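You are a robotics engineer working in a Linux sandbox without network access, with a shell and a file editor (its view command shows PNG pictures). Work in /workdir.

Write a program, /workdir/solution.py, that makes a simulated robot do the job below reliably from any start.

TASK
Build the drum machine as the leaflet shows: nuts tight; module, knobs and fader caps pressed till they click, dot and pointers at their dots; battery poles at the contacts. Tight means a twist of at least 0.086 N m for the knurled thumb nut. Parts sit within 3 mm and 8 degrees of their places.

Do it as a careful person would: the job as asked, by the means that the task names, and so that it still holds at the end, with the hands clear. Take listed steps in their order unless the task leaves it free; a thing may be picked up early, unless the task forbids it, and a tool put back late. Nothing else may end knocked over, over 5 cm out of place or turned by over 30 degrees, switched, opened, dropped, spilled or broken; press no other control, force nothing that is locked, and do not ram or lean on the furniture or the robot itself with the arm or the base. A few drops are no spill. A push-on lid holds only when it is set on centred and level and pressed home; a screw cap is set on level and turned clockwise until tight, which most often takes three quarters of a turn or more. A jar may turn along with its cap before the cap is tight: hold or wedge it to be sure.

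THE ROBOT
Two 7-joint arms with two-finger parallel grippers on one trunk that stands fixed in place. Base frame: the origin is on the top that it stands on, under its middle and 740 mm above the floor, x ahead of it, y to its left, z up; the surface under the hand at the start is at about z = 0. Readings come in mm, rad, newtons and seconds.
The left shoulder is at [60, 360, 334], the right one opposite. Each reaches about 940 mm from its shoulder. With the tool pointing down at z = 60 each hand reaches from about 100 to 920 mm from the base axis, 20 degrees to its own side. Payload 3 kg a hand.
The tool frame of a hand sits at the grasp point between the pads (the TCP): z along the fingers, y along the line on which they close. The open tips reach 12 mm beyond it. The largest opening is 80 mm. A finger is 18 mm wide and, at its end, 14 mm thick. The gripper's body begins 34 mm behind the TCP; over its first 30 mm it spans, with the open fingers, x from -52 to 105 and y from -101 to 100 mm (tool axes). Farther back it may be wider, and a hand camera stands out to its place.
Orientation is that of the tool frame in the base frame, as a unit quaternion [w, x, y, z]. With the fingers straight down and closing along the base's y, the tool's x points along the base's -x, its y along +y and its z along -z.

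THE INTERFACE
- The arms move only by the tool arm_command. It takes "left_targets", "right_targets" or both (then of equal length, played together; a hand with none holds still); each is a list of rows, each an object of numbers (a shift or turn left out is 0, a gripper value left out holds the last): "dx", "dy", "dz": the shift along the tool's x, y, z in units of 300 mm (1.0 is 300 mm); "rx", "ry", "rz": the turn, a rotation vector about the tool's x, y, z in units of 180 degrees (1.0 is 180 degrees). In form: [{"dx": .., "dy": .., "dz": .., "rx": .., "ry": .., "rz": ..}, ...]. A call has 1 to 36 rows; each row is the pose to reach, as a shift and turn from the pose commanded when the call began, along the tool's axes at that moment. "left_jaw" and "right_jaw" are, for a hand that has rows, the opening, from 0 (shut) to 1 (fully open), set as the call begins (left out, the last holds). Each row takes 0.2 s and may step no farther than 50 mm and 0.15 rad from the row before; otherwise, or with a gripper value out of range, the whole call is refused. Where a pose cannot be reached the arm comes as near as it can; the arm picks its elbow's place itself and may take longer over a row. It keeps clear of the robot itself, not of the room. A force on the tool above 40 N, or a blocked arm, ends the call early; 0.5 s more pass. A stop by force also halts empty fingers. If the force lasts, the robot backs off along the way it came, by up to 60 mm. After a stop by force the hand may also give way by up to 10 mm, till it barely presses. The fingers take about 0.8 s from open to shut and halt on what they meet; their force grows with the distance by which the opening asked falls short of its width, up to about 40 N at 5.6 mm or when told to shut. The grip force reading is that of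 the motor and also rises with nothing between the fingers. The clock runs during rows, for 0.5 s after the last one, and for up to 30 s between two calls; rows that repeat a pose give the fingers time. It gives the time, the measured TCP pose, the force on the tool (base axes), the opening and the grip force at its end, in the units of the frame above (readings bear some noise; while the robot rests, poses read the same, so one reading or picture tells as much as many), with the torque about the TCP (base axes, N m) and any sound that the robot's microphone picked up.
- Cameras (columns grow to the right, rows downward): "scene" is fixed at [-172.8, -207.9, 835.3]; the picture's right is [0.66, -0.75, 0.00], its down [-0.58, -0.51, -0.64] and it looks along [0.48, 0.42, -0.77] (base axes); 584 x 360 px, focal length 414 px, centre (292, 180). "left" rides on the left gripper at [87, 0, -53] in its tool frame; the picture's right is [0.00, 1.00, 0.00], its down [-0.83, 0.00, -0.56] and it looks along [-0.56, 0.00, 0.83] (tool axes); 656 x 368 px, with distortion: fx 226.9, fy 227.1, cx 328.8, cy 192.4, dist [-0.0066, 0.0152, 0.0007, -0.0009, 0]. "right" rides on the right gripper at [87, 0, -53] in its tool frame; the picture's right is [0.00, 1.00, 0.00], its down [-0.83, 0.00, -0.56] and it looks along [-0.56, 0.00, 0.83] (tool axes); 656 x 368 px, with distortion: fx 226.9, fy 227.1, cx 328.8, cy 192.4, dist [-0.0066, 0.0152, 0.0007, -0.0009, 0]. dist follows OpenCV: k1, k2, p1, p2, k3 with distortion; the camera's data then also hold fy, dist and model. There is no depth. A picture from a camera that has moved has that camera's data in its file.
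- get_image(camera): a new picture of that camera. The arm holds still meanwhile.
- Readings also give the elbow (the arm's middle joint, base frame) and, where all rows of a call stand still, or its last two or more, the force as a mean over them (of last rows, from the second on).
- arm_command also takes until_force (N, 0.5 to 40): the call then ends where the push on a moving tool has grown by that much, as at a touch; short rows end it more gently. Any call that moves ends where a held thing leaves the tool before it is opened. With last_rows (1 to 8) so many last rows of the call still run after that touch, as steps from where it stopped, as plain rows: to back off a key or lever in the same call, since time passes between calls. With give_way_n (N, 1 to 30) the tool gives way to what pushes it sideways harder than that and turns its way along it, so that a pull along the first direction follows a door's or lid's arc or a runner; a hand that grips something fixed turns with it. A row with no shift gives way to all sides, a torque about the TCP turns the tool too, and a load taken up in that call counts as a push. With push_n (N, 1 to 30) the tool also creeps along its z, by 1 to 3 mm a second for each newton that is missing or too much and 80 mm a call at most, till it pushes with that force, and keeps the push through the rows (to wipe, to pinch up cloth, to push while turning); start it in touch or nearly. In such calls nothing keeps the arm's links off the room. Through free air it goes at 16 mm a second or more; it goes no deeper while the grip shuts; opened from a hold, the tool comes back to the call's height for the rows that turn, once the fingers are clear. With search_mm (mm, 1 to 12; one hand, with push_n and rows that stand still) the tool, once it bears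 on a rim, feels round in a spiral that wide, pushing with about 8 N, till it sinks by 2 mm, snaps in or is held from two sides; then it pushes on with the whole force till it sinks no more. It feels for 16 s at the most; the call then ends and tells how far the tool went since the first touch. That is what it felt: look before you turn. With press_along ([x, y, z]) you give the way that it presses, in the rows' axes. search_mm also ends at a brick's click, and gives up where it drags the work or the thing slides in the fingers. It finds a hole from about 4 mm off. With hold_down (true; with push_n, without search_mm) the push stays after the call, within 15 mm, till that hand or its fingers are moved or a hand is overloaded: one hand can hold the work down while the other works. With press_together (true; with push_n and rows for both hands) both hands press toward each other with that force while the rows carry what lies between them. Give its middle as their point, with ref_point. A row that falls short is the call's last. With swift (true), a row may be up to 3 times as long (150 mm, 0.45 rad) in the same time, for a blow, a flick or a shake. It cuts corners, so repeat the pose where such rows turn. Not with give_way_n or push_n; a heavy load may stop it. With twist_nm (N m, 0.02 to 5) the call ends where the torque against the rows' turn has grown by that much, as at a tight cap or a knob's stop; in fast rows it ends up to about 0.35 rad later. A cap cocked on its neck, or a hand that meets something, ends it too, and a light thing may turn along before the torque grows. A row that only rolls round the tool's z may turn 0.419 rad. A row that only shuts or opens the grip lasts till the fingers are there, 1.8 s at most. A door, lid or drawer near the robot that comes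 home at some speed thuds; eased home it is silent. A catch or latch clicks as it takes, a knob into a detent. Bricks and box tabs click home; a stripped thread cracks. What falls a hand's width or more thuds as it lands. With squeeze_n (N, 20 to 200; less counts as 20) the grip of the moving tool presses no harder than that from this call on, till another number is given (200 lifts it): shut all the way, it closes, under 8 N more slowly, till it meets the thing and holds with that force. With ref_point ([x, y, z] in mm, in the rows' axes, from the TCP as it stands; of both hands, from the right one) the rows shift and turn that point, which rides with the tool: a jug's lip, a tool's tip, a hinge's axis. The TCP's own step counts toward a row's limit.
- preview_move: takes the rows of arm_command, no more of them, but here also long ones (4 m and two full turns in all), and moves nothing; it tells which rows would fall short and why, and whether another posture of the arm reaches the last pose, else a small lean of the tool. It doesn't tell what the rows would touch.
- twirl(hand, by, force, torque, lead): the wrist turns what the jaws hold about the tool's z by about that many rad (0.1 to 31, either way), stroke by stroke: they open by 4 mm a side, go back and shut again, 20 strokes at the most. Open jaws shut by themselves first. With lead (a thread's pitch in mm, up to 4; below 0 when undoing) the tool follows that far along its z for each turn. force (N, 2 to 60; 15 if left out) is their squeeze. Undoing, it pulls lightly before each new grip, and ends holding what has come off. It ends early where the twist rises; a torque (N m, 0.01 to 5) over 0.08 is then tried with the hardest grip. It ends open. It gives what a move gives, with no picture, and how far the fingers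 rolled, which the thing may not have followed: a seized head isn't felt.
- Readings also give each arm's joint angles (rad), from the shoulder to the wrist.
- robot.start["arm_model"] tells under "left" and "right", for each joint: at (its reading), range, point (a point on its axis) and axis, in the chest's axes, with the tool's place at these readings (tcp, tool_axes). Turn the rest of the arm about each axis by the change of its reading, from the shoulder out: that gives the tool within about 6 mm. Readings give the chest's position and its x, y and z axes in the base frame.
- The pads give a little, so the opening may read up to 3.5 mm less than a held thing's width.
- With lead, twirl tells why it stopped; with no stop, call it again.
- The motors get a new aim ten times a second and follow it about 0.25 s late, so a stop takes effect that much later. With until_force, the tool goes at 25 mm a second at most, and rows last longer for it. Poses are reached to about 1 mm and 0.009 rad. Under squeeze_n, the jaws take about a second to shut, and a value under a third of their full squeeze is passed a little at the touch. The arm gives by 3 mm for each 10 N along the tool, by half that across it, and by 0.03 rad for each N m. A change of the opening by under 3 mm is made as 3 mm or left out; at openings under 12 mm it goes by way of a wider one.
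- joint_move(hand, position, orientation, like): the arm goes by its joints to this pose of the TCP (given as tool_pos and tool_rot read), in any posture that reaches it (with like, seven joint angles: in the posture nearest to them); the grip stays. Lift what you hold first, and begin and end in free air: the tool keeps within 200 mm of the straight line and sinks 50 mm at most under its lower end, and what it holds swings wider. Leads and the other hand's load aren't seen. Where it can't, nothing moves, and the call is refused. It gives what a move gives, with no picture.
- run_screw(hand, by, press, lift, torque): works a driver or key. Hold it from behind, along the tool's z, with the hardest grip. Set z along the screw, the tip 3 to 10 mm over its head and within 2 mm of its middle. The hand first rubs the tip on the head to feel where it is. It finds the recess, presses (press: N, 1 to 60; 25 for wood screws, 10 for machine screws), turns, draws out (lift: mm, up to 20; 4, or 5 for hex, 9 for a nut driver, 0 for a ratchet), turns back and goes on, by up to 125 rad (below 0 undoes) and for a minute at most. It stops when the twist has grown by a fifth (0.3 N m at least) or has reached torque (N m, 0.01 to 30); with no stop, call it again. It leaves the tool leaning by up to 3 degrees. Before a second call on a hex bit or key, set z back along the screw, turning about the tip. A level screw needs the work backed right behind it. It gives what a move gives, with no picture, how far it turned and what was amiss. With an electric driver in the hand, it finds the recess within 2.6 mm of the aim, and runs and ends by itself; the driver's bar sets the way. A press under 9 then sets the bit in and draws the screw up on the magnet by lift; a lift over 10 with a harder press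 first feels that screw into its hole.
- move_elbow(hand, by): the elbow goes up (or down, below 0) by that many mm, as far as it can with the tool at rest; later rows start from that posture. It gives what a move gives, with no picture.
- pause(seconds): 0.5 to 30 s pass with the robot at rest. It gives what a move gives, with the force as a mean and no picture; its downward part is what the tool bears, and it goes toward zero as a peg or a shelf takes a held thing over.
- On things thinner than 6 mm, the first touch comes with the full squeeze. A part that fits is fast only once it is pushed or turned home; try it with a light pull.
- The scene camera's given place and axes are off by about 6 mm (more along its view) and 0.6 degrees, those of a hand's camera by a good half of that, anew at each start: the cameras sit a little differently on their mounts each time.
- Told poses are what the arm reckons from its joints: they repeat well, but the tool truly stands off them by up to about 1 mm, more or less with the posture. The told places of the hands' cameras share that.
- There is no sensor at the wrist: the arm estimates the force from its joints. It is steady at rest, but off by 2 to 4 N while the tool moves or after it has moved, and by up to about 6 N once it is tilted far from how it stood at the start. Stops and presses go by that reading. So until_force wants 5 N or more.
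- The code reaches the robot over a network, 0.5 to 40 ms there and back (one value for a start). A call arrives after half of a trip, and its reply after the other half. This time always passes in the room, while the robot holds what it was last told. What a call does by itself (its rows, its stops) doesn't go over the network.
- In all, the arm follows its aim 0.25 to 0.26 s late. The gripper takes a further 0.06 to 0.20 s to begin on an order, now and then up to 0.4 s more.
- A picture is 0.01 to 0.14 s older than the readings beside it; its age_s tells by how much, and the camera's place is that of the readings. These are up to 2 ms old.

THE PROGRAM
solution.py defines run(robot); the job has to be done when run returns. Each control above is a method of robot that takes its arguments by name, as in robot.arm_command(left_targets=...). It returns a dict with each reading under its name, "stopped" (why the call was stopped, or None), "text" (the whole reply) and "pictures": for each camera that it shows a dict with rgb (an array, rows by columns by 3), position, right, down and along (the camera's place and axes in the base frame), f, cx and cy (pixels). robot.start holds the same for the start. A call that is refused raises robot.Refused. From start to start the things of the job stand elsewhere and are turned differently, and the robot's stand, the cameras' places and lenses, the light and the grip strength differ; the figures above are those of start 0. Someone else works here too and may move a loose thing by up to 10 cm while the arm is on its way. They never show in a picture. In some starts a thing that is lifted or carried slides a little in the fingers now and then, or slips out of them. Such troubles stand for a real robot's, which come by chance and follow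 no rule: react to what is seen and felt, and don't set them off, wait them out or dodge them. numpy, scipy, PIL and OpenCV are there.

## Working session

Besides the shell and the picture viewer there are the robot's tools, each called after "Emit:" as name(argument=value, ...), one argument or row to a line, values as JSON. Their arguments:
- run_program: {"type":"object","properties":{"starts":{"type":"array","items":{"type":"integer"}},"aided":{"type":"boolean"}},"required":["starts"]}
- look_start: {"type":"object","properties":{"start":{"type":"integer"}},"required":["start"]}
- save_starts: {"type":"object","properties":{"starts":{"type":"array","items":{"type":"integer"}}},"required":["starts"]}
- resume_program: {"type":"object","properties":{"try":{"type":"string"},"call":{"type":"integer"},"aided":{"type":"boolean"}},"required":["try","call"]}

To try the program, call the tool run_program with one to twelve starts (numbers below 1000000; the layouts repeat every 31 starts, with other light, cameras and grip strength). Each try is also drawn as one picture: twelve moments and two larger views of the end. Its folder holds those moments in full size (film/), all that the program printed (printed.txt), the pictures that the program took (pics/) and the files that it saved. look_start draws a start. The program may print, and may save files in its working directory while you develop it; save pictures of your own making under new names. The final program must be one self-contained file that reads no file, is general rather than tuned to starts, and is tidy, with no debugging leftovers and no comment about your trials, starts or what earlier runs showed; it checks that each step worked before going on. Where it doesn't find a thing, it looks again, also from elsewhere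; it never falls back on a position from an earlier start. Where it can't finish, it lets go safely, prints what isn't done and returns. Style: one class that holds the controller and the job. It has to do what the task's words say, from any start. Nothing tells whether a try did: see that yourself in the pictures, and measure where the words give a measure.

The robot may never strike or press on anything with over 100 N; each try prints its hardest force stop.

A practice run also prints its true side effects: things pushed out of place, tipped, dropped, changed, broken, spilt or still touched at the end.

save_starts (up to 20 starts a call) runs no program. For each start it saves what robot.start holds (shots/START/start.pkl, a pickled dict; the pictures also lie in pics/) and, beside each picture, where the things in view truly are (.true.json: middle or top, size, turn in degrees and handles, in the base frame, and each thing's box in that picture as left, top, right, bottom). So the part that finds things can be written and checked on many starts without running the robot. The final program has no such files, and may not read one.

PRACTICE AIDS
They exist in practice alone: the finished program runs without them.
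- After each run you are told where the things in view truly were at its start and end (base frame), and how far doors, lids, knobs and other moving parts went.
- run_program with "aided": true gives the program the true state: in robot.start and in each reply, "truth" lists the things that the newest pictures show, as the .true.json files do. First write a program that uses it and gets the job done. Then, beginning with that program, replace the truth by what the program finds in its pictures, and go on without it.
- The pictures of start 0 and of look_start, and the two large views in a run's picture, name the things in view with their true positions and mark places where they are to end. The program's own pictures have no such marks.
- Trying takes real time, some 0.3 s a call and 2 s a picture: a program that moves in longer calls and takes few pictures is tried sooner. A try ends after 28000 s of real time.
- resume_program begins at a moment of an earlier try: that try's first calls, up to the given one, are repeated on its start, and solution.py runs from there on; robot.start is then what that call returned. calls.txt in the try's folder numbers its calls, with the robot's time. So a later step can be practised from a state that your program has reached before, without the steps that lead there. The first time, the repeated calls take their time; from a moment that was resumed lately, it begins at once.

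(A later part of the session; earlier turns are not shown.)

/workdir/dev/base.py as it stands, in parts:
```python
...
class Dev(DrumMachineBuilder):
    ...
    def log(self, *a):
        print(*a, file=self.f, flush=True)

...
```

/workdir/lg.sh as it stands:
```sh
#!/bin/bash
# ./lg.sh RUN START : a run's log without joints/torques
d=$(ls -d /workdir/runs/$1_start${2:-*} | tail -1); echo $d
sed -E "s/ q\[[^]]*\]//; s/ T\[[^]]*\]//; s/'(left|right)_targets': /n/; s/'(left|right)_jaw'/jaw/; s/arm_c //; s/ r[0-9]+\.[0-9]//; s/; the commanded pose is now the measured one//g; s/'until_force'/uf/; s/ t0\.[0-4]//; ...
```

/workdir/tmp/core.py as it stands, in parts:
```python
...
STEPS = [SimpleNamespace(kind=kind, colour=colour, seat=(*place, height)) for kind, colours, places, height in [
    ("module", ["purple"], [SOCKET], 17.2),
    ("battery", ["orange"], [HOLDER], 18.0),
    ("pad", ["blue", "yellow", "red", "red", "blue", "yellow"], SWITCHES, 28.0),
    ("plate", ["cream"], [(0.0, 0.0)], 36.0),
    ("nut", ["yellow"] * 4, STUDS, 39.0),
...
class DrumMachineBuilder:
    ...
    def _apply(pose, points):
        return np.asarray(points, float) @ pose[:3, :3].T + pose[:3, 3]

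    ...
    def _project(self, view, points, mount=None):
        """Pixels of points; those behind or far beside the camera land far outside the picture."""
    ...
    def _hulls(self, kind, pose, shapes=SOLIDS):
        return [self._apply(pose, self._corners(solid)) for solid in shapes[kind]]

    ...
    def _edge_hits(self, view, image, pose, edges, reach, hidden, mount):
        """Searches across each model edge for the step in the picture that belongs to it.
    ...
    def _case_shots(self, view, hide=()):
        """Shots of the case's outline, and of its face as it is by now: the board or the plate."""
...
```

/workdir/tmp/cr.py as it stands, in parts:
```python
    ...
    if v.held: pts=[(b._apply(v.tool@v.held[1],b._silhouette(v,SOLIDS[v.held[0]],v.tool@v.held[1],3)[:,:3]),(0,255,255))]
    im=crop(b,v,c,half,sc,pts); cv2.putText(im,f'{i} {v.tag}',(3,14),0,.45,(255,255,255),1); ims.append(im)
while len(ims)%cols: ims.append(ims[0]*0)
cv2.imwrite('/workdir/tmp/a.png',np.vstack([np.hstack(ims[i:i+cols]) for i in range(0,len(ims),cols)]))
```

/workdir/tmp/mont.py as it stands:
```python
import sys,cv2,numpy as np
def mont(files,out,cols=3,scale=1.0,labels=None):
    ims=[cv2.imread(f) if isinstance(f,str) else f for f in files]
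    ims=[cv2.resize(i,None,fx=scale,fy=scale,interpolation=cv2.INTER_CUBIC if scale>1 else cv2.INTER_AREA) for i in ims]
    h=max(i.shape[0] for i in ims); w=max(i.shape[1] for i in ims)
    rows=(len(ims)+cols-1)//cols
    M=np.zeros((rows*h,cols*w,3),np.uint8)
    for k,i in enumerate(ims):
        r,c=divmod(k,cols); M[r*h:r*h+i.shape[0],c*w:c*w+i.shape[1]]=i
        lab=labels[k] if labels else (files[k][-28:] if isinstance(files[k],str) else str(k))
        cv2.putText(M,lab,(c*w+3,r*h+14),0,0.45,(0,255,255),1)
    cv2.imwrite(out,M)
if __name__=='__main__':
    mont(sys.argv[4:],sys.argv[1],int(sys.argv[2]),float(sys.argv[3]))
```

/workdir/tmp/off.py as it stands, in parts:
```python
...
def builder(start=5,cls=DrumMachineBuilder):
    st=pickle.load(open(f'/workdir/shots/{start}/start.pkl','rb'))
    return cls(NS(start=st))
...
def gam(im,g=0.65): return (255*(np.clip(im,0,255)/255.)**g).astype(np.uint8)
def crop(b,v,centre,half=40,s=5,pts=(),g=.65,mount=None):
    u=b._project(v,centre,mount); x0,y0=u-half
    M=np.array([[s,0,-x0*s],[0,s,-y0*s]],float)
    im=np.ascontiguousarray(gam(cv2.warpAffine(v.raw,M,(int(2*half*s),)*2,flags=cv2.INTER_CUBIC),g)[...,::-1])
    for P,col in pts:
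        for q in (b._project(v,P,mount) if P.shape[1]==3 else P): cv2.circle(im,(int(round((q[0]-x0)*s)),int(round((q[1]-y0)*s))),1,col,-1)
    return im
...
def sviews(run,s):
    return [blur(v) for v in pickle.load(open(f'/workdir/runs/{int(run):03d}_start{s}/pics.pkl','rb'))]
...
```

```bash
cd /workdir && ./lg.sh 032 3 | sed -n '/STEP 18/,/SLIP/p' | cut -c1-175 | sed 's/stopped in row/row/; s/(right hand): the force on the tool//' | head -52; ./lg.sh 032 3 | grep -E "INSERTED|TRUTH" | grep -v "case \[31[67].0, 9[23].0, 26.0\] -9[01]" | sed -n '17,50p'
```

```text
STEP 18 cap orange t958 real 1327 call 525
 HOVER right [389.63 -129.91 0. ] y156.0 grip 180 0 cost 0.2
 #526 joint r {} -> [390.1 -129.9 89.8] y-23.8 F[0.4, -0.3, -0.8] w27.1 g0.1 t960 stops so far: 1, the hardest at 40 N
 #527 r {n1} -> [390.1 -129.9 89.8] y-23.7 F[0.3, -0.4, -0.9] w27.1 g0.1 t961 stops so far: 1, the hardest at 40 N
 #528 pic 101 right hover cap
 fit 1 3 [389.17 -129.34 0. ] y157.1 d [-0.45 0.56 0. 0. 0. 1.08] 48 1.0
 #529 r {uf: 12, n4, jaw: 25.0} -> [389.4 -129.6 14.9] y-23.2 F[-0.2, -0.7, 2.0] w24.1 g0.1 t965 stops so far: 1, the hardest at 40 N
 #530 r {'squeeze_n': 200, n1, jaw: 0.0} -> [389.4 -129.6 14.9] y-22.7 F[0.1, -0.4, 2.2] w12.7 g34.5 t966 stops so far: 1, the hardest at 40 N
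 #531 pic 102 right grasp cap
 fit 1 1 [389.48 -129.64 0. ] y157.1 d [0.37 -0.15 0. 0. 0. 0. ] 11 0.92
 #532 r {n2} -> [388.8 -129.5 89.8] y-22.7 F[-0.4, -0.4, 0.3] w12.7 g34.1 t966 stops so far: 1, the hardest at 40 N
 HELD [0.09 0. 14.9 ] y-179.8
 #533 joint l {} -> [314.9 786.3 674.2] y54.4 t6.6 F[-0.6, -0.3, 0.7] w23.8 g0.1 t968 stops so far: 1, the hardest at 40 N
 #534 joint r {} -> [328.3 8.3 89.4] y88.9 F[-1.0, -0.4, 1.3] w12.7 g34.5 t970 stops so far: 1, the hardest at 40 N
 #535 r {n1} -> [328.4 8.2 89.4] y88.9 F[-1.2, -0.5, 1.1] w12.7 g33.7 t971 stops so far: 1, the hardest at 40 N
 #536 pic 103 right seat cap
 fit 1 6 [328.43 8.28 74.27] y-91.3 d [0. 0. -0.23 0. 0. 0. ] 12 1.0
 fit 2 3 [317.59 95.64 0. ] y-91.0 d [-0.2 0.35 0. 0. 0. 0.26] 148 0.69
 fit 1 3 [317.79 95.69 0. ] y-90.6 d [0.2 0.05 0. 0. 0. 0.41] 40 0.38
 #537 r {uf: 12, n3} -> [328.5 8.3 68.2] y89.7 F[0.6, -0.5, 0.4] w12.7 g33.9 t973 stops so far: 1, the hardest at 40 N
 #538 r {n3} -> [328.8 8.4 68. ] y89.7 F[-0.9, -1.0, 0.5] w12.7 g33.9 t974 stops so far: 1, the hardest at 40 N
 ALIGNED [0.09 0.08 0.13 0.03 0.09 -0.08]
 #539 r {uf: 9, n7} -> [329.2 8.7 63.9] y89.6 F[-0.4, -1.2, 1.9] w12.7 g34.3 t975 STOP row 4  changed by as much as was asked; th
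 #540 r {'push_n': 8, 'search_mm': 3, n3} -> [326.9 8. 54.9] y89.6 F[-0.8, -0.5, 2.0] w12.7 g33.8 t980 STOP row 3 (right hand): it sank and bears again, or is held 
 INSERTED cap foot-rest -1.1 off [-1.99 -0.48 -0.23 -0.11 -0.01 0. ]
 #541 r {'push_n': 14, n10} -> [326.9 8. 54.9] y89.6 F[-3.9, -4.5, 14.9] w12.7 g33.8 t983 stops so far: 1, the hardest at 40 N
 #542 r {'push_n': 20, n10} -> [326.9 8. 54.9] y89.6 F[-5.3, -6.3, 20.3] w12.7 g34.3 t985 stops so far: 1, the hardest at 40 N
TROUBLE attempt the cap does not click @ ['_press']
 #543 r {n3} -> [325.8 8.1 89.3] y89.6 t0.7 F[-0.9, 1.7, -14.4] w12.7 g34.0 t986 stops so far: 1, the hardest at 40 N
STEP 18 cap orange t986 real 1385 call 543
 #544 joint r {} -> [328.7 8.3 90. ] y89.8 t0.5 F[-1.8, 0.2, -12.8] w12.7 g34.2 t987 stops so far: 1, the hardest at 40 N
 #545 r {n1} -> [328.5 8.2 90.3] y89.8 F[-1.7, 1.3, -12.7] w12.7 g34.1 t988 stops so far: 1, the hardest at 40 N
 #546 pic 104 right seat cap
 fit 1 6 [328.5 8.22 75.97] y-90.3 d [0. 0. 0.8 0. 0. 0. ] 6 0.5
 fit 2 3 [318.86 95.1 0. ] y-90.6 d [1.07 -0.59 0. 0. 0. -0.05] 21 0.1
 #547 joint r {} -> [293.2 53.7 350.3] y-120.3 t29.9 F[1.3, -0.8, -20.0] w12.5 g34.4 t992 stops so far: 1, the hardest at 40 N
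 #548 pic 105 right seat cap
FOUND case False
 #549 joint r {} -> [373.3 -27.4 350.3] y-120.2 t30.1 F[1.2, -0.3, -19.4] w12.5 g34.6 t994 stops so far: 1, the hardest at 40 N
 #550 pic 106 right seat cap
FOUND case False
 #551 joint r {} -> [374. 133.1 350.6] y-120.0 t29.7 F[1.8, -1.3, -19.0] w12.7 g34.4 t997 stops so far: 1, the hardest at 40 N
 #552 pic 107 right seat cap
FOUND case False
TROUBLE attempt the case is not to be seen @ ['_deliver', '_deliver', '_track_case', '_find_case']
STEP 18 cap orange t997 real 1436 call 552
 REFUSED joint_move {} the cap slipped out of the fingers
 #553 r {n18} -> [281.3 112.5 62.1] y64.9 t4.5 F[0.2, -1.2, 1.3] w0.0 g25.2 t1006 stops so far: 1, the hardest at 40 N
 #554 r {n18} -> [273.3 123.2 52.3] y47.2 t7.2 F[0.0, -2.9, 2.9] w0.0 g25.7 t1008 STOP row 6  passed its limit at 52 N (the readi
TROUBLE attempt the right hand did not arrive: row 6  passed its limit at 52 N (the readings are from after the stop) @ ['_delive
SLIP cap from [389.48 -129.64] at [273.3 123.2 52.3]
STEP 18 cap orange t1053 real 1517 call 585
 INSERTED plate foot-rest -0.1 off [0.1 0.24 -0.09 0. 0.02 0.19]
 TRUTH face plate [317.0, 94.0, 45.0] -90.0 0 [36.0, 54.0]
 INSERTED nut foot-rest 0.2 off [-0.03 0.04 4.7 0.09 0.19 -0.17]
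 TRUTH knurled thumb nut [393.0, 185.0, 45.0] -21.0 0 [39.0, 51.0]
 INSERTED nut foot-rest 0.3 off [-0.29 -0.13 4.82 -0.05 0.12 0.16]
 TRUTH drum machine case [317.0, 94.0, 26.0] -91.0 0 [0.0, 52.0]
 TRUTH knurled thumb nut [241.0, 3.0, 45.0] 17.0 0 [39.0, 51.0]
 INSERTED nut foot-rest 0.9 off [-0.18 -0.5 5.4 0. -0.24 -0.03]
 TRUTH drum machine case [317.0, 94.0, 26.0] -91.0 0 [0.0, 52.0]
 TRUTH knurled thumb nut [391.0, 1.0, 45.0] 0.0 0 [39.0, 51.0]
 INSERTED nut foot-rest 0.3 off [2.74 2.97 4.8 -0. -0. 0.19]
 TRUTH drum machine case [317.0, 95.0, 26.0] -91.0 0 [0.0, 52.0]
 TRUTH knurled thumb nut [244.0, 189.0, 45.0] -124.0 0 [39.0, 51.0]
 INSERTED knob foot-rest 10.4 off [1.37 -0.71 11.65 -0.08 0.1 0.23]
 INSERTED knob foot-rest -0.5 off [0.42 0.54 0.81 0.04 -0.37 0.28]
 TRUTH drum machine case [317.0, 95.0, 26.0] -91.0 0 [0.0, 52.0]
 INSERTED knob foot-rest -0.2 off [-0.52 -1.24 1.13 0.39 -0.12 0.63]
 TRUTH drum machine case [317.0, 95.0, 26.0] -91.0 0 [0.0, 52.0]
 TRUTH teal pointer knob [386.0, 111.0, 49.0] -97.0 0 [40.0, 57.0]
 INSERTED knob foot-rest -0.6 off [-0.12 0.07 0.69 -0.12 -0.11 0.1 ]
 TRUTH drum machine case [317.0, 95.0, 26.0] -91.0 0 [0.0, 52.0]
 TRUTH black pointer knob [385.0, 75.0, 49.0] -101.0 0 [40.0, 57.0]
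 INSERTED knob foot-rest -0.2 off [-0.12 -0.09 1.12 -0.09 0.05 -0.25]
 TRUTH drum machine case [317.0, 95.0, 26.0] -91.0 0 [0.0, 52.0]
 INSERTED cap foot-rest -0.3 off [1.19 0.14 0.62 0.11 -0.12 0.06]
 TRUTH drum machine case [317.0, 95.0, 26.0] -91.0 0 [0.0, 52.0]
 INSERTED cap foot-rest -1.1 off [-1.99 -0.48 -0.23 -0.11 -0.01 0. ]
```

```bash
cd /workdir && ./lg.sh 032 3 | grep -A3 -E "pic .* seat (nut|knob|cap)" | grep -E "pic|fit" | sed 's/0\. 0\. 0\. //; s/ 0\. \]/]/' | paste - - - - | cut -c1-260 | head -14; cat > tmp/sv.py <<'EOF'
# sv.py RUN START cols scale idx.. : pictures with the case's edges drawn as in the next picture's case pose
from off import *
run,s,cols,sc=sys.argv[1],int(sys.argv[2]),int(sys.argv[3]),float(sys.argv[4])
b=builder(s%31); V=sviews(run,s); ims=[]
for i in map(int,sys.argv[5:]):
    v=V[i]; b.mount[v.camera]=v.mount; b.done=STEPS[:v.done]; b.case=NS(kind='case',pose=V[min(i+1,len(V)-1)].case)
    im=np.ascontiguousarray(gam(cv2.resize(v.raw,None,fx=sc,fy=sc,interpolation=cv2.INTER_CUBIC))[...,::-1])
    hide=b._hulls(v.held[0],v.tool@v.held[1]) if v.held else ()
    for k,(view,image,edges,hidden) in enumerate(b._case_shots(v,hide)):
        h=b._edge_hits(v,image,b.case.pose,edges(b.case.pose),2,hidden,None); P=b._project(v,b._apply(b.case.pose,h.edges[:,:3]))
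        ok=h.good&(np.abs(((P-h.pixels)*h.out).sum(1))<1)
        for p,vis,o in zip(P,h.visible,ok):
            if vis: cv2.circle(im,tuple(np.round((p+.5)*sc-.5).astype(int).tolist()),1,(0,255,0) if o else (0,0,255),-1)
    cv2.putText(im,f'{i} {v.tag}',(3,14),0,.45,(255,255,255),1); ims.append(im)
while len(ims)%cols: ims.append(ims[0]*0)
cv2.imwrite('/workdir/tmp/a.png',np.vstack([np.hstack(ims[i:i+cols]) for i in range(0,len(ims),cols)]))
EOF
```

```text
 #243 pic 60 left seat nut	 fit 1 6 [392.77 184.66 74.69] y29.6 d [0. 0. -0.11 ] 8 0.53	 fit 2 3 [316.65 93.18] y-90.1 d [-0.48 -0.16 0.24] 191 0.82	 fit 1 3 [317.71 92.98] y-90.2 d [1.06 -0.2 -0.15] 68 0.91
 #283 pic 64 left seat nut	 fit 1 6 [242.44 1.15 75.21] y89.7 d [0. 0. 0.12 ] 11 0.79	 fit 2 3 [318.27 94.47] y-90.3 d [0.57 1.49 -0.06] 253 0.82	 fit 1 3 [318.32 94.48] y-90.3 d [0.05 0. -0.07] 108 0.75
 #327 pic 69 left seat nut	 fit 1 6 [392.56 1.92 75.6 ] y29.7 d [0. 0. 0.9 ] 9 0.64	 fit 2 3 [316.74 94.39] y-90.4 d [-1.58 -0.09 -0.04] 239 0.8	 fit 1 3 [317.61 94.64] y-90.8 d [0.87 0.26 -0.38] 45 0.44
 #367 pic 73 left seat nut	 fit 1 6 [243.34 187.51 75.23] y-0.8 d [0. 0. 0.23 ] 7 0.47	 fit 2 3 [316.76 94.45] y-90.4 d [-0.85 -0.2 0.4 ] 193 0.74	 fit 1 3 [316.03 93.31] y-90.3 d [-0.73 -1.13 0.02] 74 0.7
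 #407 pic 77 left seat knob	 fit 1 6 [383.98 147.49 75.05] y-90.4 d [0. 0. -0.35 ] 15 0.94	 fit 2 3 [316.96 94.94] y-91.1 d [0.92 1.62 -0.8 ] 245 0.81	 fit 1 3 [316.73 93.95] y-91.2 d [-0.23 -0.98 -0.05] 117 0.79
 #417 pic 78 left seat knob	 fit 1 6 [385.88 146.19 75.11] y-91.0 d [0. 0. -0.14 ] 14 0.88	 fit 2 3 [316.94 95.2] y-91.1 d [0.21 1.25 0.08] 244 0.82	 fit 1 3 [316.7 94.4] y-91.3 d [-0.24 -0.81 -0.16] 101 0.67
 #438 pic 83 left seat knob	 fit 1 6 [385.23 111.1 75.23] y-91.3 d [0. 0. -0.07 ] 15 1.0	 fit 2 3 [316.69 95.22] y-91.0 d [-0.01 0.83 0.25] 207 0.84	 fit 1 3 [316.68 95.34] y-91.2 d [-0.02 0.12 -0.17] 42 0.56
 #460 pic 87 left seat knob	 fit 1 6 [384.56 75.93 74.49] y-91.1 d [0. 0. -0.71 ] 15 0.94	 fit 2 3 [316.63 94.88] y-91.1 d [-0.04 -0.47 0.11] 189 0.84	 fit 1 3 [316.68 94.93] y-91.2 d [0.05 0.06 -0.14] 48 0.68
 #497 pic 95 left seat knob	 fit 1 6 [383.42 39.62 74.92] y-91.3 d [0. 0. -0.28 ] 15 1.0	 fit 2 3 [316.8 95.68] y-91.1 d [0.12 0.75 0.15] 145 0.84	 fit 1 3 [316.79 95.46] y-91.3 d [-0. -0.22 -0.22] 36 0.59
 #518 pic 99 right seat cap	 fit 1 6 [305.49 183.06 74.62] y88.9 d [0. 0. -0.38 ] 22 1.0	 fit 2 3 [317.86 95.59] y-91.2 d [1.07 0.13 0.11] 147 0.79	 fit 1 3 [317.78 95.29] y-91.3 d [-0.08 -0.31 -0.07] 73 0.67
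 #536 pic 103 right seat cap	 fit 1 6 [328.43 8.28 74.27] y-91.3 d [0. 0. -0.23 ] 12 1.0	 fit 2 3 [317.59 95.64] y-91.0 d [-0.2 0.35 0.26] 148 0.69	 fit 1 3 [317.79 95.69] y-90.6 d [0.2 0.05 0.41] 40 0.38
 #546 pic 104 right seat cap	 fit 1 6 [328.5 8.22 75.97] y-90.3 d [0. 0. 0.8 ] 6 0.5	 fit 2 3 [318.86 95.1] y-90.6 d [1.07 -0.59 -0.05] 21 0.1	 #548 pic 105 right seat cap
 #550 pic 106 right seat cap	 #552 pic 107 right seat cap		
```

```bash
cd /workdir/tmp && python3 sv.py 032 3 2 1.2 69 73 77 103
```

```text
(no output)
```

View /workdir/tmp/a.png

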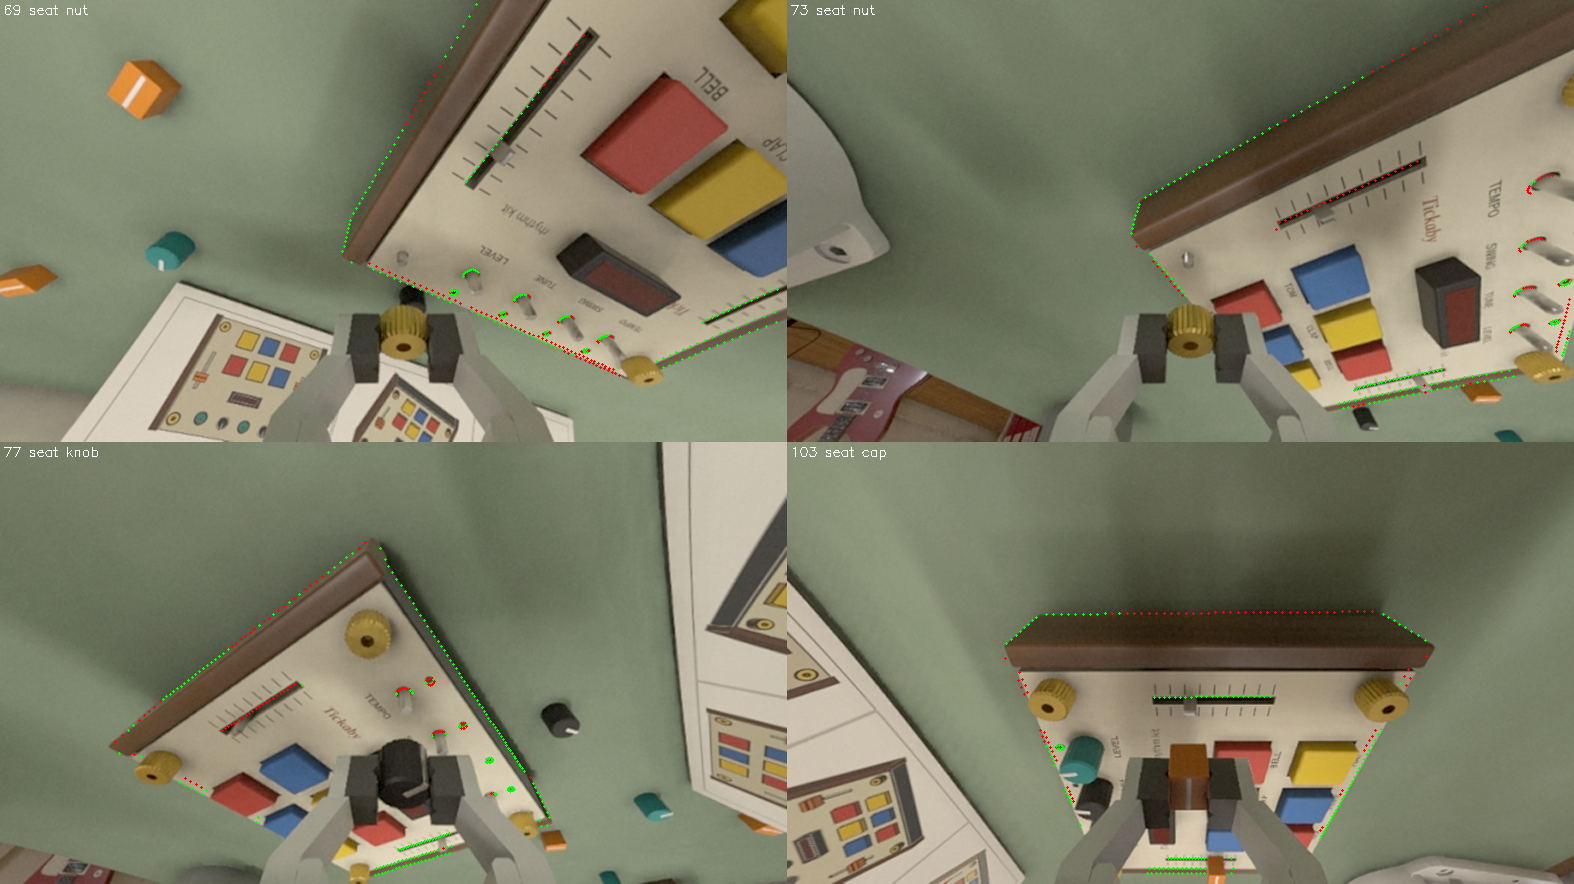

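```bash
cd /workdir/tmp && cat > t26.py <<'EOF'
from off import *
ims=[];ims2=[]
for s,idx in ((3,(60,64,69,73,77,83,87,95,99,103)),(14,None)):
    b=builder(s); V=sviews('032',s)
    for i in idx or [v.index for v in V if v.tag=='seat nut'][:2]:
        v=V[i]; b.mount[v.camera]=v.mount; st=STEPS[v.done]; c=b._apply(V[i+1].case,[*st.seat[:2],44])
        ims.append(crop(b,v,c,16,6.5))
        L=np.log(v.light+.004); ch=(L[...,2]-L[...,0]); w=NS(**vars(v)); w.raw=np.repeat(np.clip((ch+.7)*300,0,255)[...,None],3,2).astype(np.uint8)
        ims2.append(crop(b,w,c,16,6.5,g=1))
cv2.imwrite('a.png',np.vstack([np.hstack(x) for x in (ims[:6],ims2[:6],ims[6:],ims2[6:])]))
EOF
python3 t26.py
```

```text
(no output)
```

View /workdir/tmp/a.png

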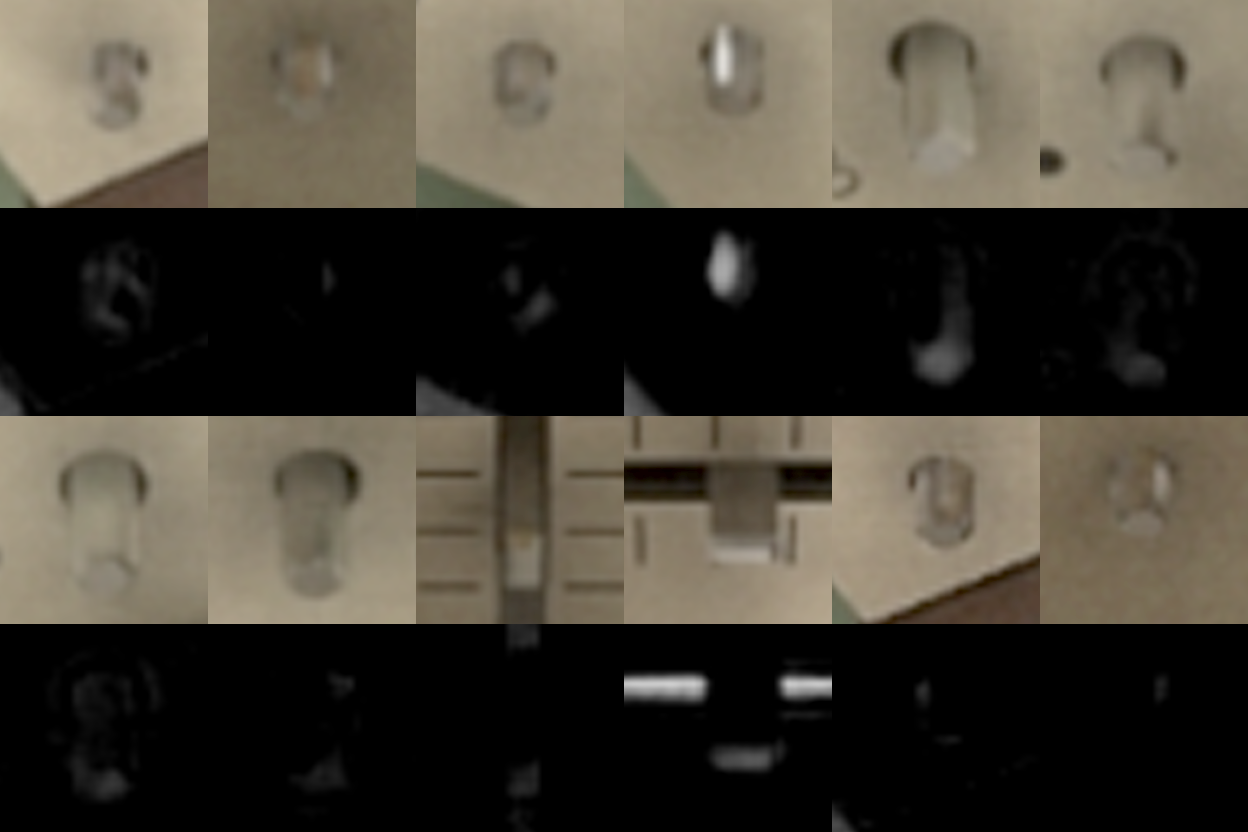

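```bash
cd /workdir; ls; ls src dev tmp | head -120; wc -l src/*.py
```

```text
__pycache__
build.sh
dev
lg.sh
pics
runs
shots
sm.sh
solution.py
src
start0
tmp
dev:
base.py
e1.py
e10.py
e11.py
e12.py
e13.py
e14.py
e15.py
e16.py
e17.py
e18.py
e2.py
e3.py
e4.py
e5.py
e6.py
e7.py
e8.py
e9.py
full.py
xlib.py

src:
00_head.py
10_geom.py
20_kin.py
25_room.py
30_motion.py
35_travel.py
40_vision.py
45_case.py
48_find.py
50_survey.py
55_plan.py
60_watch.py
65_handle.py
70_job.py
99_run.py

tmp:
a.png
all.sh
b.png
battery.png
core.py
cr.py
d5.pkl
ed.py
gap.py
geo.py
kin.py
lib0.py
m2.py
m3.py
m4.py
map0.pkl
map1.pkl
map10.pkl
map11.pkl
map12.pkl
map13.pkl
map14.pkl
map15.pkl
map2.pkl
map3.pkl
map4.pkl
map5.pkl
map6.pkl
map7.pkl
map8.pkl
map9.pkl
module.png
mont.py
o1.txt
o2.txt
off.py
pfit.py
slide.py
sv.py
t1.py
t10.py
t11.py
t12.py
t13.py
t14.py
t15.py
t16.py
t17.py
t18.py
t19.py
t2.py
t20.py
t21.py
t22.py
t23.py
t24.py
t25.py
t26.py
t27.py
t3.py
t4.py
t5.py
t6.py
t7.py
t8.py
t9.py
truth.py
why.py
  157 src/00_head.py
   69 src/10_geom.py
   80 src/20_kin.py
   69 src/25_room.py
   64 src/30_motion.py
  196 src/35_travel.py
  167 src/40_vision.py
   56 src/45_case.py
  210 src/48_find.py
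   62 src/50_survey.py
  123 src/55_plan.py
   90 src/60_watch.py
  162 src/65_handle.py
   94 src/70_job.py
    3 src/99_run.py
 1602 total
```

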